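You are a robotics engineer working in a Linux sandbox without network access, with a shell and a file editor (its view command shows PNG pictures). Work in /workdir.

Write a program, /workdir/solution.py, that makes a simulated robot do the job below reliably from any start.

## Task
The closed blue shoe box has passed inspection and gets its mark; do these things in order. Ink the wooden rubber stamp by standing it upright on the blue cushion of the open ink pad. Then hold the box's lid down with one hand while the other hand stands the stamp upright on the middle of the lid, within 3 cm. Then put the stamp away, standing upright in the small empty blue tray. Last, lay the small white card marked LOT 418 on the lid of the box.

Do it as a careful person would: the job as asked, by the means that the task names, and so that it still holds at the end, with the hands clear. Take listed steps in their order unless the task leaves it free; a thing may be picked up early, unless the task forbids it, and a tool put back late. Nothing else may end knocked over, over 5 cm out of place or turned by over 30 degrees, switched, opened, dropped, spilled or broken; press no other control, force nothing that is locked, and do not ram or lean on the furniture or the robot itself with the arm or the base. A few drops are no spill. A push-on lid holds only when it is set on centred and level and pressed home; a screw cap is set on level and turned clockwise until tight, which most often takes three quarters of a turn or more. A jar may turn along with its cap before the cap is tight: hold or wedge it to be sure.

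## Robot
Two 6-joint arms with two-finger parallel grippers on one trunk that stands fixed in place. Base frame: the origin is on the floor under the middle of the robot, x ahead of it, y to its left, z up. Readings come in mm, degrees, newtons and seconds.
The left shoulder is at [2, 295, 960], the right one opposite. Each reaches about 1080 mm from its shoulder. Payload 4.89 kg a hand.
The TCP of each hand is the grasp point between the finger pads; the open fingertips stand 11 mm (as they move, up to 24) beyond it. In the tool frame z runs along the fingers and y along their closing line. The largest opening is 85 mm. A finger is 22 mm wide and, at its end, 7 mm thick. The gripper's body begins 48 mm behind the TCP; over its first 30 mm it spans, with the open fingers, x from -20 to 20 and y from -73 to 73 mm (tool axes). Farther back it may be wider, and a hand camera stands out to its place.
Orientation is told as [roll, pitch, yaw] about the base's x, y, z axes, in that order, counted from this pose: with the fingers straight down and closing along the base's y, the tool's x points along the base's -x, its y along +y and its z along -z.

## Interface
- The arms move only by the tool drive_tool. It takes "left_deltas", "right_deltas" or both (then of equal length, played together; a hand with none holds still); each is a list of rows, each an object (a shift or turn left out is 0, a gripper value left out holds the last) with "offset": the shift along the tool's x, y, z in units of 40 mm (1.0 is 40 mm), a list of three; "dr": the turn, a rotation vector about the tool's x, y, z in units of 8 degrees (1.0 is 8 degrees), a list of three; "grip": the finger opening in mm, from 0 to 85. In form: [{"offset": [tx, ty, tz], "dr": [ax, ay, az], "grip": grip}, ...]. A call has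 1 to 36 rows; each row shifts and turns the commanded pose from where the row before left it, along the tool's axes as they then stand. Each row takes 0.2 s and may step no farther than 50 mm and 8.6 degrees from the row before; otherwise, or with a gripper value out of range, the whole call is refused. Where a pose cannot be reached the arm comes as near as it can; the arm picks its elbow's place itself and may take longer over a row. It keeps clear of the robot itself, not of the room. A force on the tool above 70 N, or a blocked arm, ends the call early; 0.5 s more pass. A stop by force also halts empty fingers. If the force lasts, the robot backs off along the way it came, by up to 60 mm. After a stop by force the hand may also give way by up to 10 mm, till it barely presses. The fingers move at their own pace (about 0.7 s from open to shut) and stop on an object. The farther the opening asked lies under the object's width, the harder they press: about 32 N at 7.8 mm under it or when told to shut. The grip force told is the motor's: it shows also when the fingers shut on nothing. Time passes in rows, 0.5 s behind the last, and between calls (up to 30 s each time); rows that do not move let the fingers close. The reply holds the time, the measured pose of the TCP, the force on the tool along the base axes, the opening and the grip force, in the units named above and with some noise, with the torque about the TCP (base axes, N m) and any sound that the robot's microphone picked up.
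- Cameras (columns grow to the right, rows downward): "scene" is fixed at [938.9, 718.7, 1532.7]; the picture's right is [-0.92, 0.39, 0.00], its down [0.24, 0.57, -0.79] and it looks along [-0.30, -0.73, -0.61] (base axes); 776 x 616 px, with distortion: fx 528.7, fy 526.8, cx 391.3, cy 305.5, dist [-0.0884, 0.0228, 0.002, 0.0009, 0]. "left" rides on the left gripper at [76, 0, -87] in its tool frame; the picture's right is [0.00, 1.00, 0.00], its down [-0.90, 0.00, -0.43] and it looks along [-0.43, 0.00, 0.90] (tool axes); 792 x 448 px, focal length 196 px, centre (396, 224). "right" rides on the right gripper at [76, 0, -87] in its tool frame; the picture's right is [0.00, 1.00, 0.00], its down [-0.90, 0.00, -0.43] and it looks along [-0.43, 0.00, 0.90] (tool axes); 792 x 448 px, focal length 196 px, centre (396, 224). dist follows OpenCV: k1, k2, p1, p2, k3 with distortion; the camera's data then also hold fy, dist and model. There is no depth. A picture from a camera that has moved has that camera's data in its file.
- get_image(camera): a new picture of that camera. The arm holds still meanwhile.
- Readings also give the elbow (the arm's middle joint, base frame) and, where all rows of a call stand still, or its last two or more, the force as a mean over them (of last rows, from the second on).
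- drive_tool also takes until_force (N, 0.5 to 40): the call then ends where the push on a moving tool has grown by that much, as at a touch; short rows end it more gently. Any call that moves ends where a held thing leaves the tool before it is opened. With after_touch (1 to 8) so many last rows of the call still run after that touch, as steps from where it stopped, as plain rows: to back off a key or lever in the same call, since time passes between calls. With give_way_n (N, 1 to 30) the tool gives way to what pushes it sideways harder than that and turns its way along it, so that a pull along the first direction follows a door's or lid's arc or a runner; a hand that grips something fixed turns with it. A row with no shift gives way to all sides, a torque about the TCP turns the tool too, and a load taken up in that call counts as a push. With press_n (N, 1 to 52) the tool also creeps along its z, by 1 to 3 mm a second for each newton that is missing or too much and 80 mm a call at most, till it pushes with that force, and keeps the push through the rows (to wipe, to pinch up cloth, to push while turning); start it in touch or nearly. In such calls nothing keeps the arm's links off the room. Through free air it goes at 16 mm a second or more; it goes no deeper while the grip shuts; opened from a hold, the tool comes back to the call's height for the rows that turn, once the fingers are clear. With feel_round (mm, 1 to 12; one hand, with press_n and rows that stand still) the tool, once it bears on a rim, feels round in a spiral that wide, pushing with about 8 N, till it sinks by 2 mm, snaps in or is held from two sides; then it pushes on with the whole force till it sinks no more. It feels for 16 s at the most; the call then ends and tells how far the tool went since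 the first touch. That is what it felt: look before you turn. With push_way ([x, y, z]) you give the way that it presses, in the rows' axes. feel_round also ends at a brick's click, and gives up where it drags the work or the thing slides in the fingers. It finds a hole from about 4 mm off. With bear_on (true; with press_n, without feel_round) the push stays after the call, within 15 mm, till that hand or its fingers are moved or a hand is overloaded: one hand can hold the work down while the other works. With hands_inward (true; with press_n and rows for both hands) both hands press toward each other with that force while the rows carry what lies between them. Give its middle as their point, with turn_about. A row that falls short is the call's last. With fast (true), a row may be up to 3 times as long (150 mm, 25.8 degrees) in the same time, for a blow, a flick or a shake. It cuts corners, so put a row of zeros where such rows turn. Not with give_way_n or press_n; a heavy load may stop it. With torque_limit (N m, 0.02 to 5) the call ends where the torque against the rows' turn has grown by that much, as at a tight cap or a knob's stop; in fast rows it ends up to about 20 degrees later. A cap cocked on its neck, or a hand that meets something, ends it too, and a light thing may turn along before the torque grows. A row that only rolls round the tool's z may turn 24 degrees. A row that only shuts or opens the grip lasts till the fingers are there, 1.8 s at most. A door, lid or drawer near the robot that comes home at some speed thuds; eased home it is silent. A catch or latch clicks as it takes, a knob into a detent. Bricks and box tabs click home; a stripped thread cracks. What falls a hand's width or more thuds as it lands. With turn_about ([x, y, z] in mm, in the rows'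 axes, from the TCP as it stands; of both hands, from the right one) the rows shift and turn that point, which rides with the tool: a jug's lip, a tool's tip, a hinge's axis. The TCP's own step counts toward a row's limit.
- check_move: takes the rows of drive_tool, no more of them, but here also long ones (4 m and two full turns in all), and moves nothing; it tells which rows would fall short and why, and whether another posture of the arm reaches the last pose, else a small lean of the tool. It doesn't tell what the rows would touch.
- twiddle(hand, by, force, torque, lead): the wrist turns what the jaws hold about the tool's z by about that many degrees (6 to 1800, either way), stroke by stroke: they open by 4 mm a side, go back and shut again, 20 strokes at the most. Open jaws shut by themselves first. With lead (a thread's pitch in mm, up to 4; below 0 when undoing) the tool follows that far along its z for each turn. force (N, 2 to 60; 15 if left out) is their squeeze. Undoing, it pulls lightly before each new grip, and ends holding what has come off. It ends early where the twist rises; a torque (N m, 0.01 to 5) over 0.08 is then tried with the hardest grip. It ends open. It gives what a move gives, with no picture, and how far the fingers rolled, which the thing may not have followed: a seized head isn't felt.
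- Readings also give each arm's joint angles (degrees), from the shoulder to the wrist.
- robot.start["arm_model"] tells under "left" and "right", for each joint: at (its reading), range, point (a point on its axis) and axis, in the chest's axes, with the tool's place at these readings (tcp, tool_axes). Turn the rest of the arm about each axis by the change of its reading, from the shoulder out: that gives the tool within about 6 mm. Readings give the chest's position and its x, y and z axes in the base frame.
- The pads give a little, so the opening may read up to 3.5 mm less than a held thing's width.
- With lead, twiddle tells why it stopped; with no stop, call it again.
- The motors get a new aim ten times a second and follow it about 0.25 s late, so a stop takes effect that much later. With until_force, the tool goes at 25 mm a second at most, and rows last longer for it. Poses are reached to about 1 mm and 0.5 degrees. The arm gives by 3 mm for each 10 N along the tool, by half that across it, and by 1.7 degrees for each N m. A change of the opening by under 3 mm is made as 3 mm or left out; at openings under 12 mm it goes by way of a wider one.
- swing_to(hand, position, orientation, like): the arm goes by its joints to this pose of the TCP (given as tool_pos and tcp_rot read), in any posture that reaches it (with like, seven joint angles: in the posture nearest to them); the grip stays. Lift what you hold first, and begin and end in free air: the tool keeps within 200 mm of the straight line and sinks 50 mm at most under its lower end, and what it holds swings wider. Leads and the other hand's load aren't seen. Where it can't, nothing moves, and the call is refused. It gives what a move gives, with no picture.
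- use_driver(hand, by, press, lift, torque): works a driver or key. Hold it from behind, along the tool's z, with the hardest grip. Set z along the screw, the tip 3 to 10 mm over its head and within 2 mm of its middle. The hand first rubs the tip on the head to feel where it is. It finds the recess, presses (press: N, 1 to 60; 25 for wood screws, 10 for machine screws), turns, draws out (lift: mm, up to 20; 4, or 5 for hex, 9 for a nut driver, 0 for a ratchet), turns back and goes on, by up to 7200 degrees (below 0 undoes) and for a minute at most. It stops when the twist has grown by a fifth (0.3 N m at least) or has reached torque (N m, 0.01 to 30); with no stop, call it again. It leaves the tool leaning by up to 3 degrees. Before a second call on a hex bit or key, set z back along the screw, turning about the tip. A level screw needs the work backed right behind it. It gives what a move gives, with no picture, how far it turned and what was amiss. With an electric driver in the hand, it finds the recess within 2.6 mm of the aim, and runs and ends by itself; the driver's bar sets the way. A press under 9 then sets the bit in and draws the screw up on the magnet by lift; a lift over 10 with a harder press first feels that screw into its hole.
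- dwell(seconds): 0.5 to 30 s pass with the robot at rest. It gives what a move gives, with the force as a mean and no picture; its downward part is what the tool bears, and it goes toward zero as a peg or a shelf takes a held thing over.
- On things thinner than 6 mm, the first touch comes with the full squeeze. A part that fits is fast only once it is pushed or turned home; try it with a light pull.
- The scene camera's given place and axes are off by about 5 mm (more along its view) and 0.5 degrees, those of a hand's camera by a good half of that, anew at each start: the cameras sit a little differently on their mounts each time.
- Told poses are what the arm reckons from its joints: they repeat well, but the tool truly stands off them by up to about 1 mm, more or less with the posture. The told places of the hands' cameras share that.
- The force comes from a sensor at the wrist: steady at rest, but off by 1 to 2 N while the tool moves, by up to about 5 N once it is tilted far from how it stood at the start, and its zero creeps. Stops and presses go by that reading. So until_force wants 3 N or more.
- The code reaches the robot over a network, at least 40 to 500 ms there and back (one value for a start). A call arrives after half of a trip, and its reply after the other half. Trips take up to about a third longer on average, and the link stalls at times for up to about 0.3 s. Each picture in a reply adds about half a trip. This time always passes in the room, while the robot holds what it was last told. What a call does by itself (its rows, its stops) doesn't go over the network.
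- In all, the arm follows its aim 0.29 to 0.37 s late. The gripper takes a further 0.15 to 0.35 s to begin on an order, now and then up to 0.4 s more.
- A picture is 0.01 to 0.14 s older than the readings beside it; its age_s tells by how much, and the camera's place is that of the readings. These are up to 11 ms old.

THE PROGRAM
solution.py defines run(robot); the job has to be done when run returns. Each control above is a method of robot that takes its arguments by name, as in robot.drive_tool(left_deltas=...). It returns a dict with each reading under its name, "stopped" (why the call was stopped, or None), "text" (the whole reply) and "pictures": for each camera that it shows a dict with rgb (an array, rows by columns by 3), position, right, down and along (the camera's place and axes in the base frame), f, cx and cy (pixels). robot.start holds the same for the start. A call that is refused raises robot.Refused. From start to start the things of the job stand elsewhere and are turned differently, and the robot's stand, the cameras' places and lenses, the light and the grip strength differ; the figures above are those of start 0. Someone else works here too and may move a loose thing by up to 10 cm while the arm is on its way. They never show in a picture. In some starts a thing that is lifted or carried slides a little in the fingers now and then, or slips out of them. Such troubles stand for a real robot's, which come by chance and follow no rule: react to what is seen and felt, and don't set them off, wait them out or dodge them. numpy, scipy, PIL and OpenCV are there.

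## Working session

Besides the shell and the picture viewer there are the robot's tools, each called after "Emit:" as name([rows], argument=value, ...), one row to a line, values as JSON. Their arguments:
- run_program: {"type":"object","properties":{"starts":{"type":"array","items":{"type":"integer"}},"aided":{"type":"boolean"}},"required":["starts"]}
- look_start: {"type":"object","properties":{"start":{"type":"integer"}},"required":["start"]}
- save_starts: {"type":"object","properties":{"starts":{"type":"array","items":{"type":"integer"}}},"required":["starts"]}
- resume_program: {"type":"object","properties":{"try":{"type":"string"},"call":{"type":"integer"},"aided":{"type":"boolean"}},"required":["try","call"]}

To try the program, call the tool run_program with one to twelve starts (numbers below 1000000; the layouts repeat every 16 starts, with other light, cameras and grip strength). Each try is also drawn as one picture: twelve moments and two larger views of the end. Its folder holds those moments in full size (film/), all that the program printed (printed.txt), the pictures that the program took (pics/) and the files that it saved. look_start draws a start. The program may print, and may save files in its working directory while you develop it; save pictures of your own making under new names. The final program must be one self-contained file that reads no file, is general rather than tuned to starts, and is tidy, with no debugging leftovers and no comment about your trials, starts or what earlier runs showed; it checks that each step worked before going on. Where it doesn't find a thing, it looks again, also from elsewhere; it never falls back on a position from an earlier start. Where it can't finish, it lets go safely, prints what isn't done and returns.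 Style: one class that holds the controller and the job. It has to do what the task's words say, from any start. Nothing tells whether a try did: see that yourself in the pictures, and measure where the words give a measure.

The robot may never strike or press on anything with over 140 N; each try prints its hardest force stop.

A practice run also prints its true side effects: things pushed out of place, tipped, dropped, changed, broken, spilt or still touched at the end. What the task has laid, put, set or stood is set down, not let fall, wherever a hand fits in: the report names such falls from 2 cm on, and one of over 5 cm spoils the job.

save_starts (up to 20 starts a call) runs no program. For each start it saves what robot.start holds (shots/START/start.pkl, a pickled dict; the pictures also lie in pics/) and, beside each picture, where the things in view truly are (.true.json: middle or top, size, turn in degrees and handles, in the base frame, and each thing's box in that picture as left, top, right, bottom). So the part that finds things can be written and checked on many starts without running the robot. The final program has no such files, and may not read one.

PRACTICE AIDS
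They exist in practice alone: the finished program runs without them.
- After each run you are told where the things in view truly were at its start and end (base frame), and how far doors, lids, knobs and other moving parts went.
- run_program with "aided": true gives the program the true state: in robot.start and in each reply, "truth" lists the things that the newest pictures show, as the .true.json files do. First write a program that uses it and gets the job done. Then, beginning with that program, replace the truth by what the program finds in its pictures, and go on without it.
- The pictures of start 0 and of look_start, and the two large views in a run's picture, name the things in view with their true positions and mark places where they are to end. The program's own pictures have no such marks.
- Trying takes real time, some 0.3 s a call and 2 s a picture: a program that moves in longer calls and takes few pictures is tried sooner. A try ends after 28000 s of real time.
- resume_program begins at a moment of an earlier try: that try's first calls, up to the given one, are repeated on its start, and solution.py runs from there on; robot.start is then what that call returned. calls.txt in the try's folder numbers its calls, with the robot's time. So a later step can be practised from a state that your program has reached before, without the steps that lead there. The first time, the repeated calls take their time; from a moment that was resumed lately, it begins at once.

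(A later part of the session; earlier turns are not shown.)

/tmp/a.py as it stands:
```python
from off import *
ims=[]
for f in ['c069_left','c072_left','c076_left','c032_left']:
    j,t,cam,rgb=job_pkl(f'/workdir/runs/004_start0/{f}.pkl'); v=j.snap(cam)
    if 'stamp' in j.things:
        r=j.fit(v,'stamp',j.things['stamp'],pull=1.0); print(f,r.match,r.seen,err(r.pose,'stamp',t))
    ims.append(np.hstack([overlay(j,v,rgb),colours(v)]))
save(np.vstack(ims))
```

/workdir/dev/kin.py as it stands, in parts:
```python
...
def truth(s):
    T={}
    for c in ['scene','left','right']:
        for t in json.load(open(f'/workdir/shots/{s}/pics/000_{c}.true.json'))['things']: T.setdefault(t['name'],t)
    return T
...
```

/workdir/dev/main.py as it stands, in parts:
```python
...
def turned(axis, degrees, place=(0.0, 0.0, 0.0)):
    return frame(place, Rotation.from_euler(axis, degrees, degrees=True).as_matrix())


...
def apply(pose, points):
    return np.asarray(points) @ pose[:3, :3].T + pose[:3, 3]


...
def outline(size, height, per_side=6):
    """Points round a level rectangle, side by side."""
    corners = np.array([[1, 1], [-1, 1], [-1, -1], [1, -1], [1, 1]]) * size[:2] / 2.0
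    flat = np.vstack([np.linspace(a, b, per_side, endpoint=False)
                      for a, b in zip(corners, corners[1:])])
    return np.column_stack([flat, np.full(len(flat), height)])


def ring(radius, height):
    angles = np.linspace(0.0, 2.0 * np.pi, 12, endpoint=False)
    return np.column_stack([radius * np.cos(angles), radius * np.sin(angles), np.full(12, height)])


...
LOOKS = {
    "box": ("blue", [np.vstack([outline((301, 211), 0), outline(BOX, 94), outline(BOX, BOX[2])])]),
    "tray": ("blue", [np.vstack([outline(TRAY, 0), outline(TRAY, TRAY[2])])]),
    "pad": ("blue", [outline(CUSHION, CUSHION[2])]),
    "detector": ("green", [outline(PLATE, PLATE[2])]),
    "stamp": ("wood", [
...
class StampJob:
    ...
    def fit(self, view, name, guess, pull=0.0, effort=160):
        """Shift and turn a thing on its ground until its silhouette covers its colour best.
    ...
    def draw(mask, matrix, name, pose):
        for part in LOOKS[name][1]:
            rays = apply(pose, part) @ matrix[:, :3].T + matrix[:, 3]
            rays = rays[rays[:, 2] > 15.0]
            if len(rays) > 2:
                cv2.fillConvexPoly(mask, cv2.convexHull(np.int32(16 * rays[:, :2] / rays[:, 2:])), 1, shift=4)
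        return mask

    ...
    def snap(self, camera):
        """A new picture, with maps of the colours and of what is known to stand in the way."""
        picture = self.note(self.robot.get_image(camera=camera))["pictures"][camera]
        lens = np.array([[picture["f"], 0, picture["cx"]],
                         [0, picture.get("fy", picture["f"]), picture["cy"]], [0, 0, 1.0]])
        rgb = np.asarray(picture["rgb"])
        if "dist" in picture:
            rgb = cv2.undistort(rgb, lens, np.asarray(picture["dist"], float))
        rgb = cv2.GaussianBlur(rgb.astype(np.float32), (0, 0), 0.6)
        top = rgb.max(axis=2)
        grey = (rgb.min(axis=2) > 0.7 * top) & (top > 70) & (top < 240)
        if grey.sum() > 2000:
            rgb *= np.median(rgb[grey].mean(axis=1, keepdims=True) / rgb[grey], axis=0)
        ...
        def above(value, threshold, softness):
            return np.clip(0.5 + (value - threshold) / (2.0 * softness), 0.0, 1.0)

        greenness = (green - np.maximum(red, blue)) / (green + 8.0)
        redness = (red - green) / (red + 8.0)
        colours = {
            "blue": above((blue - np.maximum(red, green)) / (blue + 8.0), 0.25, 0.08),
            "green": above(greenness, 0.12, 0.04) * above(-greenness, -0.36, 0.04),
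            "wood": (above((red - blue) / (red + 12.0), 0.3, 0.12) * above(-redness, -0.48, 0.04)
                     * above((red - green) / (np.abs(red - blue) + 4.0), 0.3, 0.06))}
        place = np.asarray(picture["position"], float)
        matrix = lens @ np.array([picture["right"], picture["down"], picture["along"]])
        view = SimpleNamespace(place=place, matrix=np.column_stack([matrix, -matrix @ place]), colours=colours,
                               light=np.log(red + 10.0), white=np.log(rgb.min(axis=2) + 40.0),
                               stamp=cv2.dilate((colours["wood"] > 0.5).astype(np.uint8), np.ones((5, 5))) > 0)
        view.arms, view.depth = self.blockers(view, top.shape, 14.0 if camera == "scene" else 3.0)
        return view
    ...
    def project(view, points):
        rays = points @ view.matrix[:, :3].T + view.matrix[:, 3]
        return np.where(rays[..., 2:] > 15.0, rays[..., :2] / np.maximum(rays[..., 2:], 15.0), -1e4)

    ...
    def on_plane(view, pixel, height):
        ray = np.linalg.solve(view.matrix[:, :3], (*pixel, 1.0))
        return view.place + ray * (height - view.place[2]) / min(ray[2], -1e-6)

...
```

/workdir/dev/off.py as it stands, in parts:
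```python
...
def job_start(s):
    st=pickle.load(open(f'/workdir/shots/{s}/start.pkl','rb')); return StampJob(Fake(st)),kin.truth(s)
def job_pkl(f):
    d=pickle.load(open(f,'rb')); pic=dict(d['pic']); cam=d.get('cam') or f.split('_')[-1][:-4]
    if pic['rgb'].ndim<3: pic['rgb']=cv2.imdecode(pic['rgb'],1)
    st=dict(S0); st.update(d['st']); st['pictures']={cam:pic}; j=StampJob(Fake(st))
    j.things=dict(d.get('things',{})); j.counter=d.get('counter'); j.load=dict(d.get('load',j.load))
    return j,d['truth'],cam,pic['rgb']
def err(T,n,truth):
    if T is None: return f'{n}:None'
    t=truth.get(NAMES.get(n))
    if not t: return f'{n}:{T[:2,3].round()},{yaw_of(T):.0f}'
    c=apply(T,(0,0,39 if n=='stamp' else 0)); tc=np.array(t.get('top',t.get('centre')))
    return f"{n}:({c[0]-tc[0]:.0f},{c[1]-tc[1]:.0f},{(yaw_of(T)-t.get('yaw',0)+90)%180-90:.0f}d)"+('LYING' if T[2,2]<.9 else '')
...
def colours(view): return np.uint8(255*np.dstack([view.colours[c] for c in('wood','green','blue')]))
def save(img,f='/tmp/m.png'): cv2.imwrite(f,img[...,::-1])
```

View /tmp/m.png

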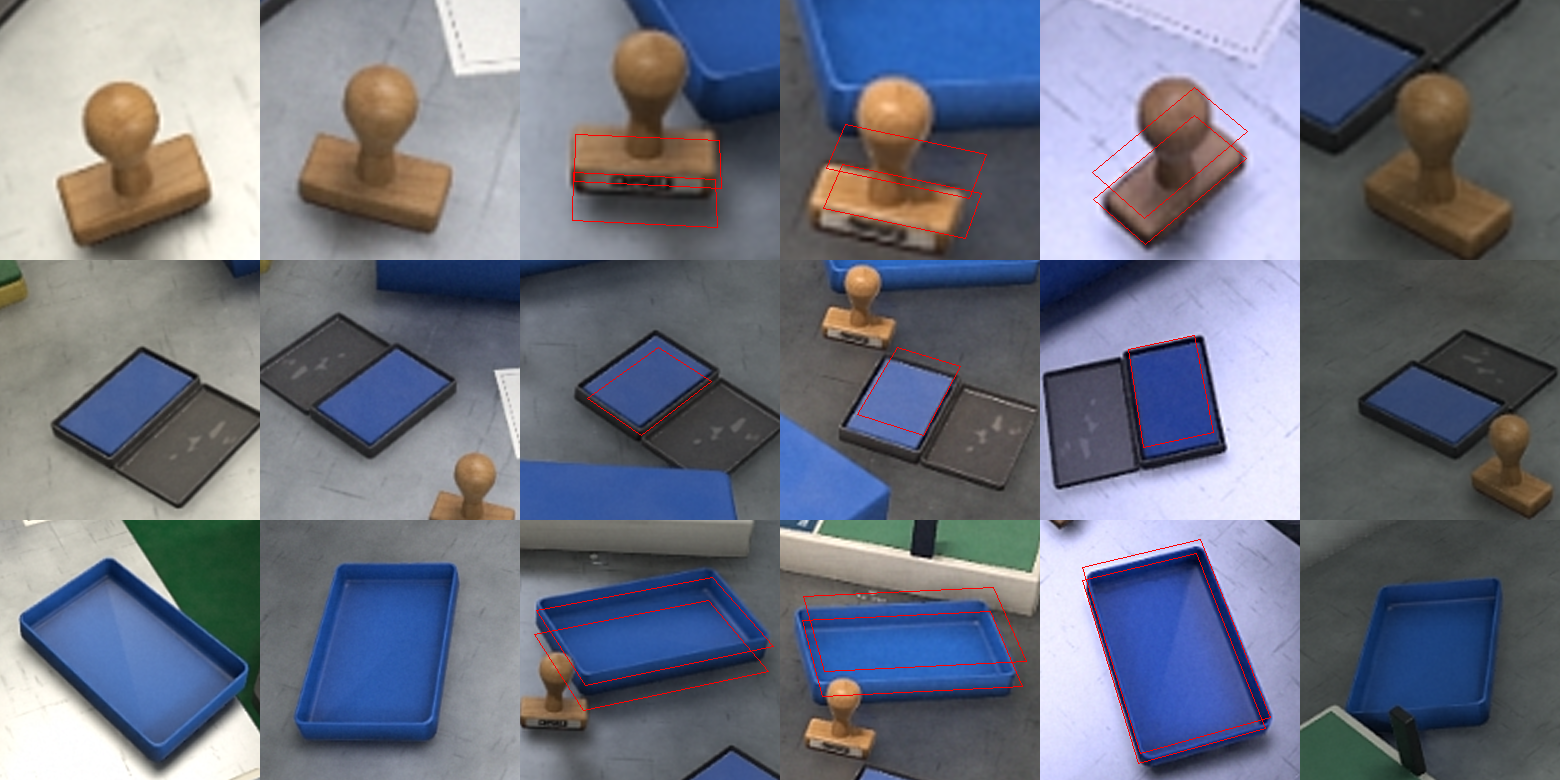

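```bash
cd /workdir/dev; cat > /workdir/dev/py <<'E'
#!/bin/bash
PYTHONPATH=$PYTHONPATH:/workdir/dev exec python "$@"
E
./py /tmp/a.py
```

```text
c069_left 0.73042655 1.0 stamp:(3,2,-4d)
c072_left 0.71721774 1.0 stamp:(3,1,-5d)
```

View /tmp/m.png

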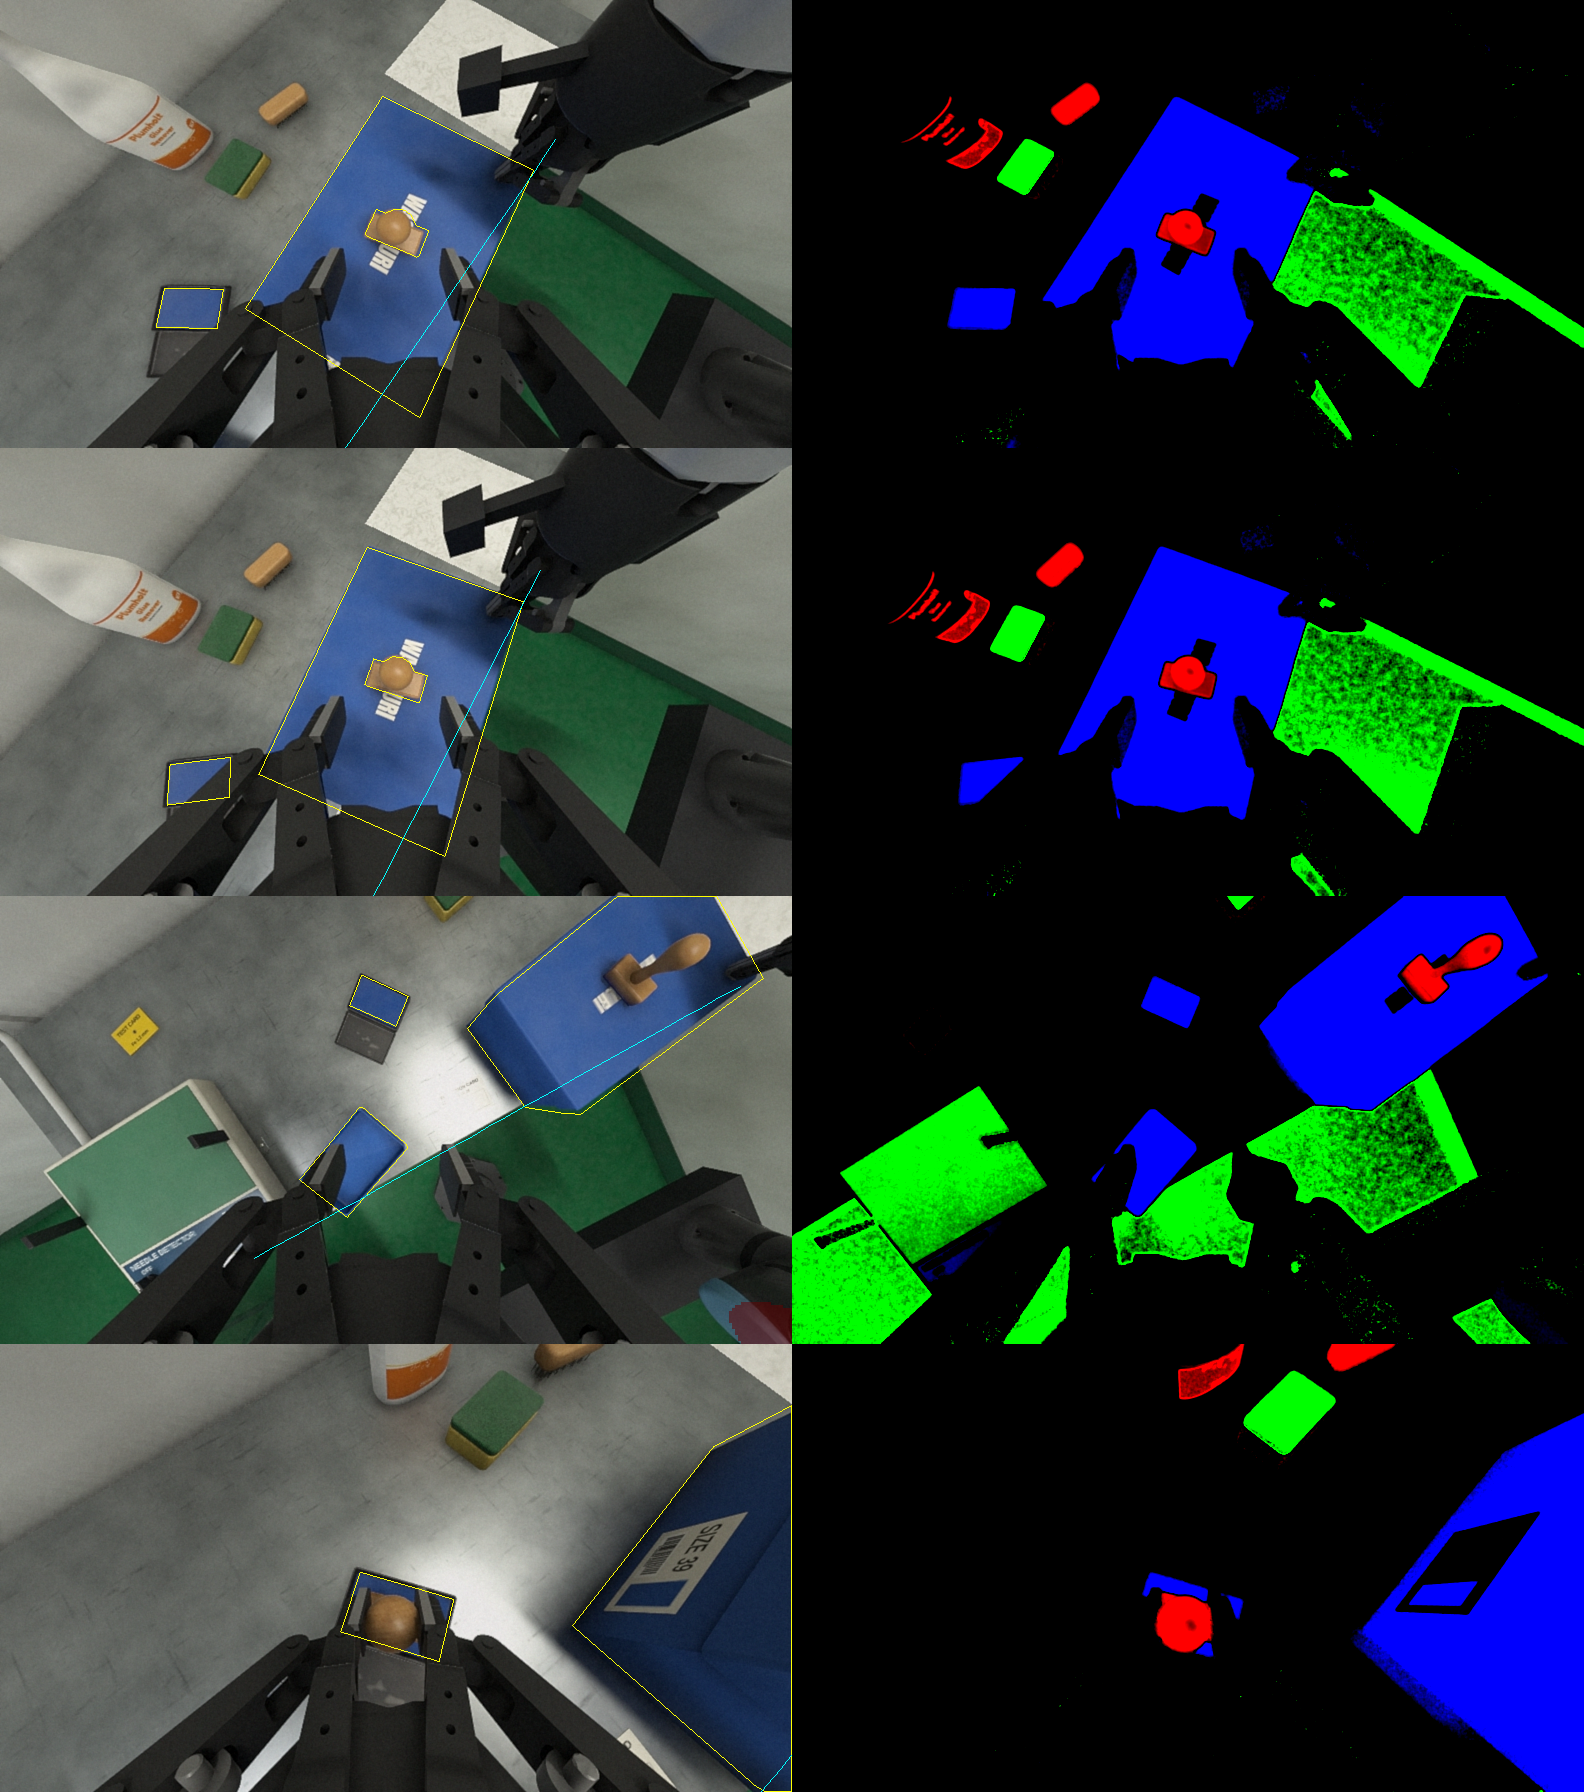

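```bash
cd /workdir/dev; cat kin.py | sed -n 1,46p | grep -n "def truth" -A12; cat shape.py; ls ../runs/002_start0 ../runs/003_start0 | head -60 | tr '\n' ' '; python - <<'E'
import pickle
d=pickle.load(open('/workdir/runs/004_start0/c069_left.pkl','rb')); print(d['st'].keys()); 
for k,v in d['truth'].items(): print(k,v)
E
```

```text
27:def truth(s):
28-    T={}
29-    for c in ['scene','left','right']:
30-        for t in json.load(open(f'/workdir/shots/{s}/pics/000_{c}.true.json'))['things']: T.setdefault(t['name'],t)
31-    return T
32-if __name__=='__main__':
33-    print(ik('left',[365.3,131,1269.9],np.diag([-1,1,-1.])),ik('right',[365.9,-128.2,1276.9],np.diag([-1,1,-1.])))
34-    for s in range(16):
35-        T=truth(s); out=[]
36-        pts={'S':np.array(T['rubber stamp']['handles'][0]),'P':np.array(T['ink pad']['top'])+[0,0,61],'L':np.array(T['box lid']['centre'])+[0,0,79],'T':np.array(T['sachet tray']['top'])+[0,0,61]}
37-        for hand in ['left','right']:
38-            for k,p in pts.items():
39-                best=None
from vis import *
from base import *
def hand_spheres(w):
    tip=24-13*(w/85)**2; half=w/2
    S=[]
    for sx in (-1,1):
        for sy in (-1,1):
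            S+=[(6*sx,sy*(half+3),tip-5,5.5),(5*sx,sy*(half+5),tip-18,8),(8*sx,sy*(half+21),tip-38,12),(6*sx,sy*(44+.27*w),-45-.15*w,11),(6*sx,sy*(53+.1*w),-65-.24*w,13)]
    S+=[(0,-22,-75,29),(0,22,-75,29),(0,0,-110,44),(0,0,-150,42),(0,0,-195,42),(82,-12,-97,21),(82,12,-97,21),(55,0,-118,14),(-52,0,-100,32)]
    return np.array(S,float)
def arm_spheres(hand,q):
    q=np.radians(q); h=-q[0]
    f=np.array([np.cos(h),np.sin(h),0]); n=np.array([-np.sin(h),np.cos(h),0])
    E=B+A2*(np.sin(q[1])*f+np.cos(q[1])*Z); J=E+A3*(np.sin(q[1]+q[2])*f+np.cos(q[1]+q[2])*Z)
    ph=q[3]-q[1]-q[2]; a=np.cos(ph)*f+np.sin(ph)*Z; t=np.sin(ph)*f-np.cos(ph)*Z
    z=np.sin(q[4])*t-np.cos(q[4])*n; K=J-D4*n; W=K+D5*a
    out=[]
    for p,r,rad,k in [(B-138*n,E-138*n,58,8),(E-170*n,E,62,4),(E-7*n,J-7*n,44,9),(J+15*n,K,43,4),(K-25*a,W,43,4),(W-25*z,W+30*z,43,2)]:
        out+=[np.append((p+(r-p)*u)*(M if hand=='right' else 1),rad) for u in np.linspace(0,1,k)]
    return np.array(out)
def overlay(d,hands,scale=1):
    pic=d['pic']; st=d['st']; im=cv2.resize(np.uint8(255*(pic['rgb']/255.)**.55),None,fx=scale,fy=scale,interpolation=cv2.INTER_CUBIC); cs=[]
    for h in hands:
        p=np.array(st[h+'_tool_pos']); R=Rot.from_euler('xyz',st[h+'_tcp_rot'],degrees=True).as_matrix()@R0
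        S=hand_spheres(st[h+'_opening']); S[:,:3]=S[:,:3]@R.T+p; q=st[h+'_joint angles']
        S=np.vstack([S,arm_spheres(h,np.array(q[:2]+q[3:]))])
        m=np.zeros(im.shape[:2],np.uint8)
        for s in S:
            d_=s[:3]-pic['position']; dist=np.linalg.norm(d_); e=d_/dist
            if dist<s[3]*1.1: continue
            a=np.cross(e,[.1,.2,1]); a/=np.linalg.norm(a); b=np.cross(e,a); t=np.linspace(0,6.28,24)[:,None]
            uv=project(pic,s[:3]+s[3]/np.sqrt(1-(s[3]/dist)**2)*(np.cos(t)*a+np.sin(t)*b))
            if np.isfinite(uv).all() and abs(uv).max()<5000: cv2.fillPoly(m,[np.int32(uv*scale)],1)
        cv2.drawContours(im,cv2.findContours(m,cv2.RETR_LIST,cv2.CHAIN_APPROX_NONE)[0],-1,(255,0,0),1)
        cs.append(project(pic,p-R[:,2]*90)*scale)
    return im,cs[0]
if __name__=='__main__':
    L=lambda r,n: pickle.load(open(f'/workdir/runs/{r}/{n}.pkl','rb'))
    ims=[]
    for d,h,sc in [(L('003_start0','p09_left'),'right',2),(L('003_start0','p12_left'),'right',1.5),(L('003_start0','p20_scene'),'right',2.5),(L('003_start0','p00_scene'),'left',2),(L('002_start0','p01_scene'),'left',2),(L('003_start0','p20_scene'),'left',1.5)]:
        im,c=overlay(d,[h],sc); im=cv2.copyMakeBorder(im,500,500,500,500,0); c=np.int32(c)+500
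        ims.append(im[c[1]-280:c[1]+200,c[0]-240:c[0]+260])
    save(np.vstack([np.hstack(ims[:3]),np.hstack(ims[3:])]))
../runs/002_start0: calls.txt film film.png p00_left.pkl p01_scene.pkl p02_right.pkl p03_right.pkl p04_scene.pkl p05_left.pkl p06_left.pkl p07_left.pkl p08_scene.pkl p09_left.pkl p10_left.pkl p11_scene.pkl p12_left.pkl p13_left.pkl p14_left.pkl p15_scene.pkl pics printed.txt solution.py  ../runs/003_start0: calls.txt film film.png p00_scene.pkl p01_scene.pkl p02_left.pkl p03_scene.pkl p04_right.pkl p05_right.pkl p06_left.pkl p07_scene.pkl p08_right.pkl p09_left.pkl p10_scene.pkl p11_right.pkl p12_left.pkl p13_scene.pkl p14_right.pkl p15_scene.pkl p16_scene.pkl p17_scene.pkl p18_right.pkl p19_right.pkl p20_scene.pkl p21_right.pkl pics printed.txt solution.py dict_keys(['stopped', 'taken', 'truth'])
rubber stamp {'name': 'rubber stamp', 'centre': [757.0, -237.0, 1028.0], 'size': [62.0, 32.0, 78.0], 'yaw': 16.0, 'tilt': 0, 'foot_top_z': [989.0, 1067.0], 'handles': [[757.0, -237.0, 1050.0]]}
ink pad {'name': 'ink pad', 'centre': [941.0, 86.0, 868.0], 'size': [110.0, 144.0, 16.0], 'yaw': 36.0, 'tilt': 0, 'foot_top_z': [860.0, 876.0]}
box lid {'name': 'box lid', 'centre': [755.0, -243.0, 972.0], 'size': [309.0, 219.0, 36.0], 'yaw': 98.0, 'tilt': 0, 'foot_top_z': [954.0, 990.0]}
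sachet tray {'name': 'sachet tray', 'top': [709.0, 269.0, 863.0], 'size': [120.0, 190.0], 'yaw': -161.0}
inspection card {'name': 'inspection card', 'centre': [702.0, -4.0, 860.0], 'size': [105.0, 74.0, 1.0], 'yaw': -93.0, 'tilt': 0, 'foot_top_z': [860.0, 861.0]}
shoe box {'name': 'shoe box', 'centre': [755.0, -243.0, 923.0], 'size': [301.0, 211.0, 126.0], 'yaw': 98.0, 'tilt': 0, 'foot_top_z': [860.0, 986.0]}
spray bottle trigger {'name': 'spray bottle trigger', 'centre': [1190.0, -103.0, 1085.0], 'handles': [[1190.0, -96.0, 1080.0]], 'moves': 'turns', 'axis': [-1.0, 0.0, 0.0], 'pivot': [1190.0, -107.0, 1108.0], 'now': -0.0, 'shut_open': [0.0, 20.0]}
sponge {'name': 'sponge', 'centre': [1070.0, -170.0, 876.0], 'corners': [[1092.0, -121.0, 863.0], [1033.0, -131.0, 863.0], [1048.0, -219.0, 877.0], [1107.0, -209.0, 863.0]], 'top_z': 892.0}
test card {'name': 'test card', 'centre': [1170.0, 520.0, 862.0], 'size': [85.0, 54.0, 4.0], 'yaw': -80.0, 'tilt': 0, 'foot_top_z': [860.0, 864.0]}
spray bottle {'name': 'spray bottle', 'centre': [1190.0, -140.0, 995.0], 'size': [111.0, 58.0, 270.0], 'yaw': -90.0, 'tilt': 0, 'foot_top_z': [860.0, 1130.0]}
nail brush {'name': 'nail brush', 'centre': [1090.0, -320.0, 877.0], 'size': [95.0, 36.0, 34.0], 'yaw': -100.0, 'tilt': 0, 'foot_top_z': [860.0, 894.0]}
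tissue paper {'name': 'tissue paper', 'centre': [830.0, -660.0, 860.0], 'corners': [[995.0, -514.0, 860.0], [655.0, -526.0, 860.0], [665.0, -806.0, 860.0], [1005.0, -794.0, 860.0]], 'top_z': 860.0, 'own_corners': [[655.0, -526.0, 860.0], [665.0, -806.0, 860.0], [1005.0, -794.0, 860.0], [995.0, -514.0, 860.0]], 'lies_open': 1.0}
```

```bash
cd /workdir/dev; cat > /tmp/a.py <<'E'
from off import *
import glob
ims=[]
files=[f'/workdir/runs/004_start0/{f}.pkl' for f in 'c003_left c005_right c012_left c015_left c023_left c025_left c028_left c042_left c055_left c069_left c076_left c079_left'.split()]
def items():
    for f in files:
        j,t,cam,rgb=job_pkl(f); yield j,t,cam,rgb
    for s in range(16):
        j,t=job_start(s); yield j,t,'left',j.robot.pics['left']['rgb']
for j,t,cam,rgb in items():
    v=j.snap(cam); s=t['rubber stamp']; T=turned('z',s['yaw'],np.array(s['centre'])-(0,0,39))
    p=j.project(v,apply(T,np.vstack(LOOKS['stamp'][1]))); c=(p.min(0)+p.max(0))/2; r=max(np.ptp(p,axis=0).max()*.75,10)
    z=110/r; A=np.array([[z,0,110-z*c[0]],[0,z,110-z*c[1]]])
    im=cv2.warpAffine(rgb,A,(220,220),flags=cv2.INTER_CUBIC); w=cv2.warpAffine(np.uint8(255*v.colours['wood']),A,(220,220))
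    m=j.draw(np.zeros((220,220),np.uint8),np.vstack([A,[0,0,1]])@v.matrix,'stamp',T)
    w=np.dstack([w]*3); cs=cv2.findContours(m,cv2.RETR_LIST,cv2.CHAIN_APPROX_NONE)[0]; cv2.drawContours(w,cs,-1,(255,0,0))
    ims.append(np.hstack([im,w]))
save(np.vstack([np.hstack(ims[i:i+4]) for i in range(0,28,4)]))
E
./py /tmp/a.py
```

```text
(no output)
```

View /tmp/m.png

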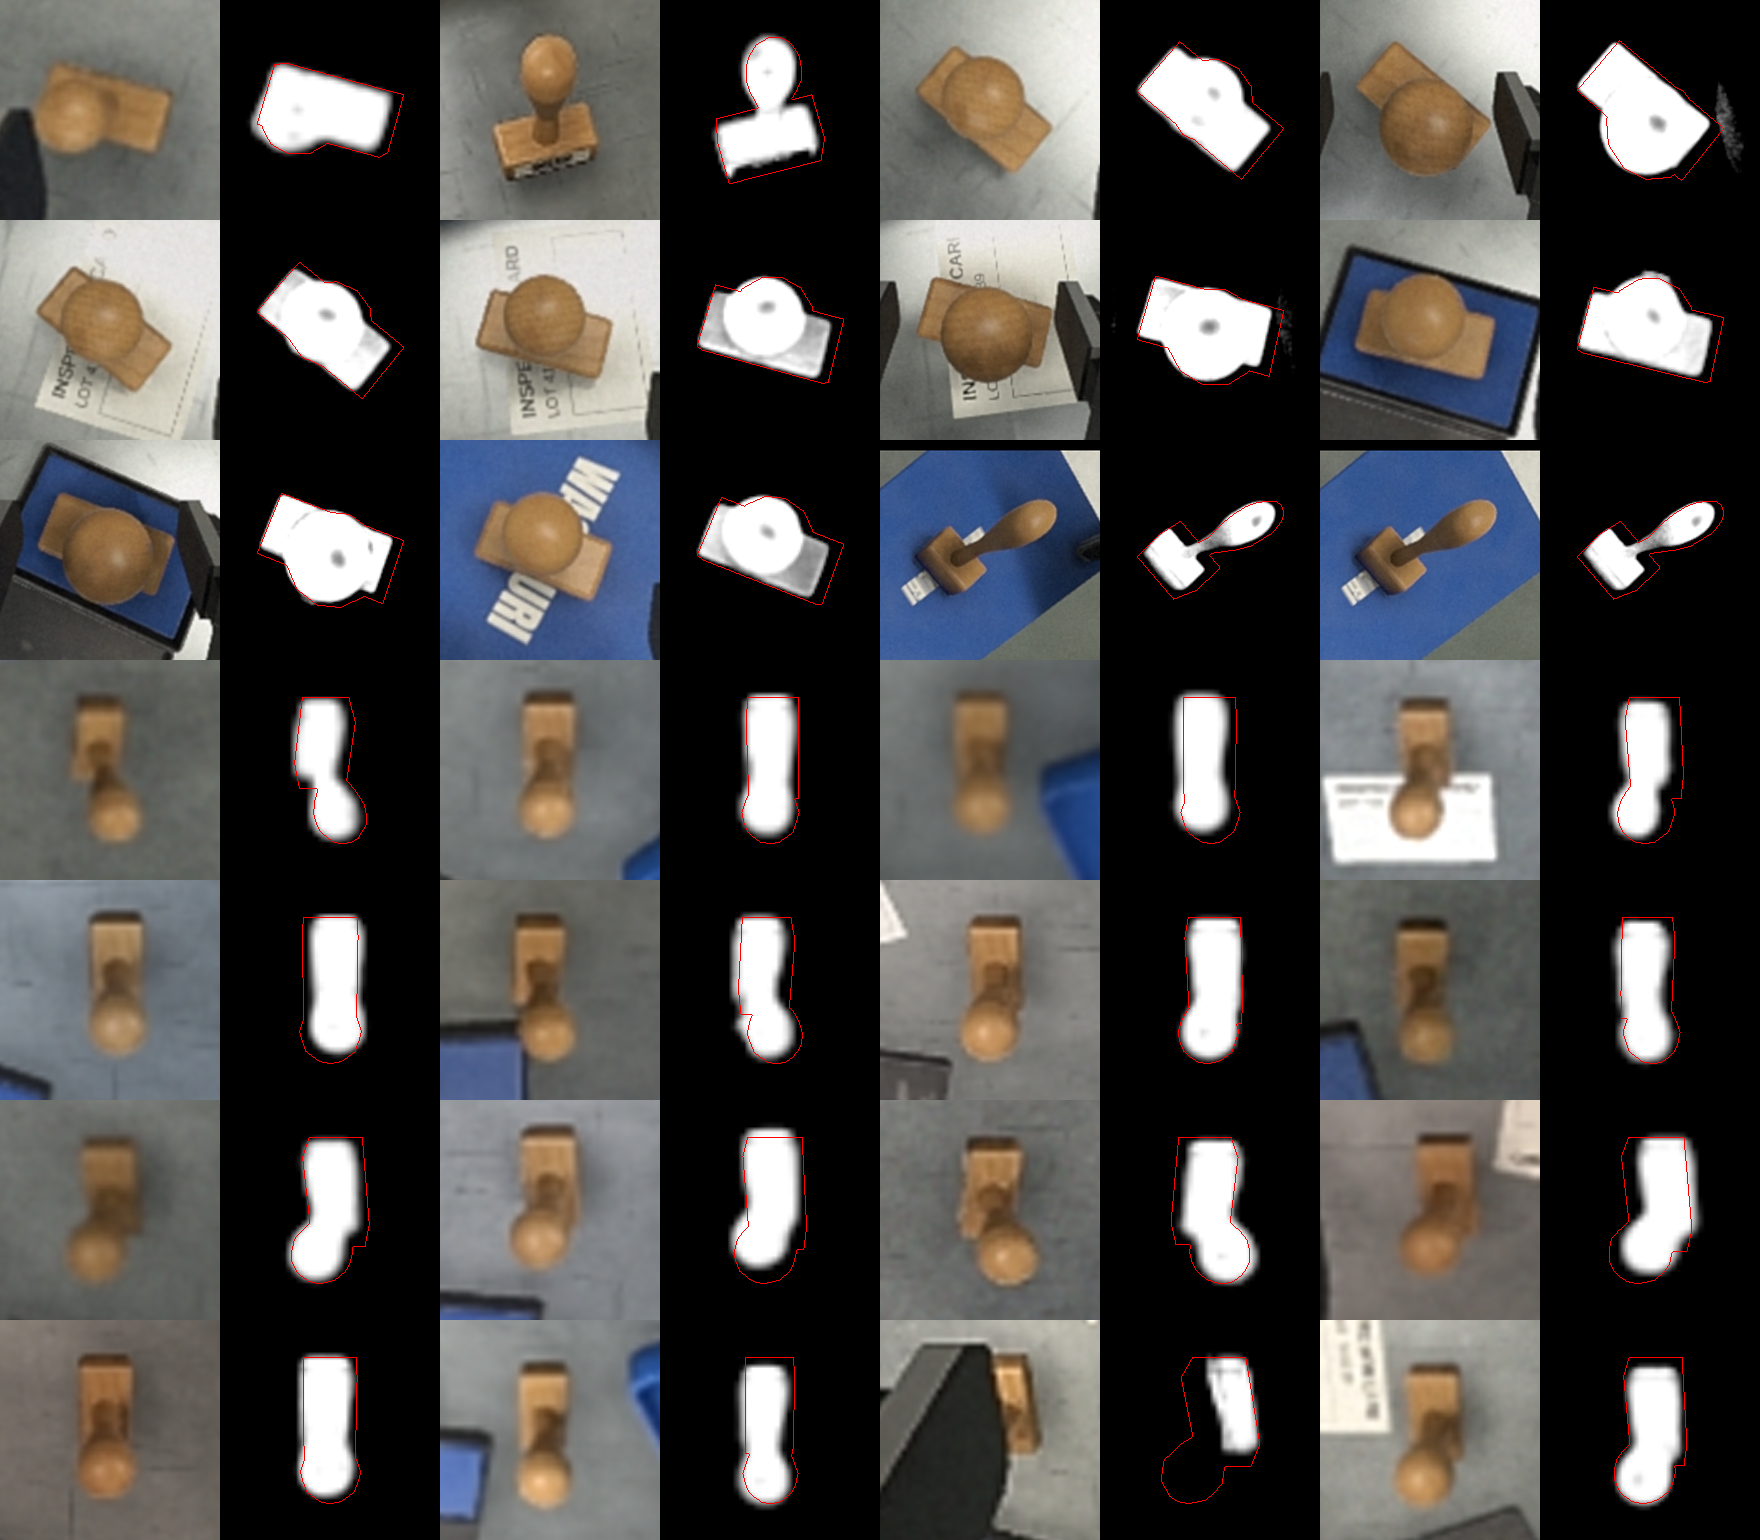

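```bash
cd /workdir/dev; python - <<'E'
import re
s=open('main.py').read()
s=s.replace('''        lens = np.array([[picture["f"], 0, picture["cx"]],
                         [0, picture.get("fy", picture["f"]), picture["cy"]], [0, 0, 1.0]])''','''        lens = np.array([[picture["f"], 0, picture["cx"] - 0.5],
                         [0, picture.get("fy", picture["f"]), picture["cy"] - 0.5], [0, 0, 1.0]])''')
s=s.replace('above((red - blue) / (red + 12.0), 0.3, 0.12)','above((red - blue) / (red + 12.0), 0.25, 0.06)')
open('main.py','w').write(s)
E
cat > /tmp/a.py <<'E'
from off import *
import main
files=[f'/workdir/runs/004_start0/{f}.pkl' for f in 'c003_left c005_right c012_left c015_left c023_left c025_left c028_left c042_left c055_left c069_left c076_left'.split()]
def items():
    for f in files:
        j,t,cam,rgb=job_pkl(f); yield j,t,cam,rgb
    for s in (0,3,5,8,10,11):
        j,t=job_start(s); yield j,t,'left',j.robot.pics['left']['rgb']
        j,t=job_start(s); yield j,t,'scene',j.robot.pics['scene']['rgb']
D=[]
for j,t,cam,rgb in items():
    j.things={}
    v=j.snap(cam); s=t['rubber stamp']; T=turned('z',s['yaw'],np.array(s['centre'])-(0,0,39)); v.arms[:]=np.inf; v.depth=v.arms
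    r=j.fit(v,'stamp',T); D.append([j,v,r.pose,t])
def shape(p):
    L,W,z0,z1,r,h,n,n2=p
    return [np.vstack([outline((L,W),z0,2),outline((L,W),z1,2)]),np.vstack([ring(n,z1),ring(n,40)]),
            np.vstack([ring(n2,38)]+[ring(r*np.cos(a),h+r*np.sin(a)) for a in np.radians([-30,0,25,50,75])])]
def score(p,eff=4):
    LOOKS['stamp']=('wood',shape(p)); return [d[0].fit(d[1],'stamp',d[2],effort=eff) for d in D]
p=np.array([62,30,3,22,16,62,7.5,7.])
for it in range(3):
    for k in range(8):
        vals=[(np.mean([r.match for r in score(p+d*np.eye(8)[k])]),d) for d in(-2,-1,-.5,0,.5,1,2)]
        p[k]+=max(vals)[1]
    R=score(p,160)
    for d,r in zip(D,R): d[2]=r.pose
    print(p,np.round([r.match for r in R],2))
print([err(d[2],'stamp',d[3])[6:] for d in D])
E
time ./py /tmp/a.py
```

```text
[60.  28.   5.  20.  15.5 61.5  5.5  6. ] [0.92 0.87 0.95 0.95 0.94 0.93 0.95 0.92 0.94 0.92 0.79 0.88 0.92 0.86
 0.88 0.88 0.9  0.89 0.87 0.9  0.83 0.89 0.88]
[58.  27.5  5.5 18.  15.5 62.   6.   6. ] [0.91 0.89 0.94 0.95 0.95 0.96 0.96 0.94 0.96 0.95 0.83 0.88 0.94 0.88
 0.92 0.88 0.93 0.9  0.9  0.9  0.86 0.9  0.92]
[58.5 27.5  6.5 17.  15.5 62.   5.5  6. ] [0.91 0.9  0.94 0.95 0.95 0.96 0.96 0.94 0.96 0.95 0.85 0.88 0.93 0.88
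 0.92 0.87 0.92 0.89 0.91 0.89 0.87 0.9  0.92]
['(3,1,-2d)', '(-2,1,2d)', '(2,2,0d)', '(2,1,-0d)', '(2,0,-0d)', '(2,-0,0d)', '(2,-1,1d)', '(2,1,-1d)', '(2,1,-1d)', '(2,1,-0d)', '(2,3,4d)', '(1,-2,-1d)', '(4,12,1d)', '(-0,-4,-1d)', '(1,6,2d)', '(-2,-4,-2d)', '(-13,11,-0d)', '(1,-2,-2d)', '(4,9,3d)', '(2,6,-1d)', '(-8,11,-0d)', '(-2,7,-1d)', '(1,11,1d)']
real	0m9.504s
user	0m9.285s
sys	0m0.409s
```

```bash
cd /workdir/dev; cat > /tmp/a.py <<'E'
from off import *
j,t,cam,rgb=job_pkl('/workdir/runs/004_start0/c076_left.pkl'); v=j.snap(cam)
for z in (900,912,925):
    print(z,[j.on_plane(v,p,z)[:2].round().tolist() for p in [(188,190),(254,290),(123,367),(50,277)]])
for s in range(16):
    T=kin.truth(s); print(s,[(k,v.get('centre',v.get('top')),v.get('size'),v.get('yaw')) for k,v in T.items() if 'detector' in k or 'needle' in k], T['sachet tray'].get('top'))
print(list(T))
E
./py /tmp/a.py | cut -c1-400
```

```text
900 [[1005.0, 462.0], [773.0, 466.0], [772.0, 805.0], [1004.0, 809.0]]
912 [[998.0, 452.0], [773.0, 456.0], [772.0, 784.0], [997.0, 788.0]]
925 [[991.0, 440.0], [774.0, 444.0], [772.0, 762.0], [990.0, 765.0]]
0 [] [709.0, 269.0, 863.0]
1 [] [953.0, 357.0, 863.0]
2 [] [842.0, 332.0, 863.0]
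3 [] [801.0, 263.0, 863.0]
4 [] [979.0, 254.0, 863.0]
5 [] [1036.0, 319.0, 863.0]
6 [] [1013.0, 398.0, 863.0]
7 [] [979.0, 275.0, 863.0]
8 [] [776.0, 258.0, 863.0]
9 [] [812.0, 357.0, 864.0]
10 [] [1024.0, 409.0, 863.0]
11 [] [888.0, 266.0, 863.0]
12 [] [655.0, 309.0, 863.0]
13 [] [894.0, 316.0, 863.0]
14 [] [976.0, 341.0, 863.0]
15 [] [791.0, 346.0, 863.0]
['rubber stamp', 'ink pad', 'box lid', 'sachet tray', 'inspection card', 'shoe box']
```

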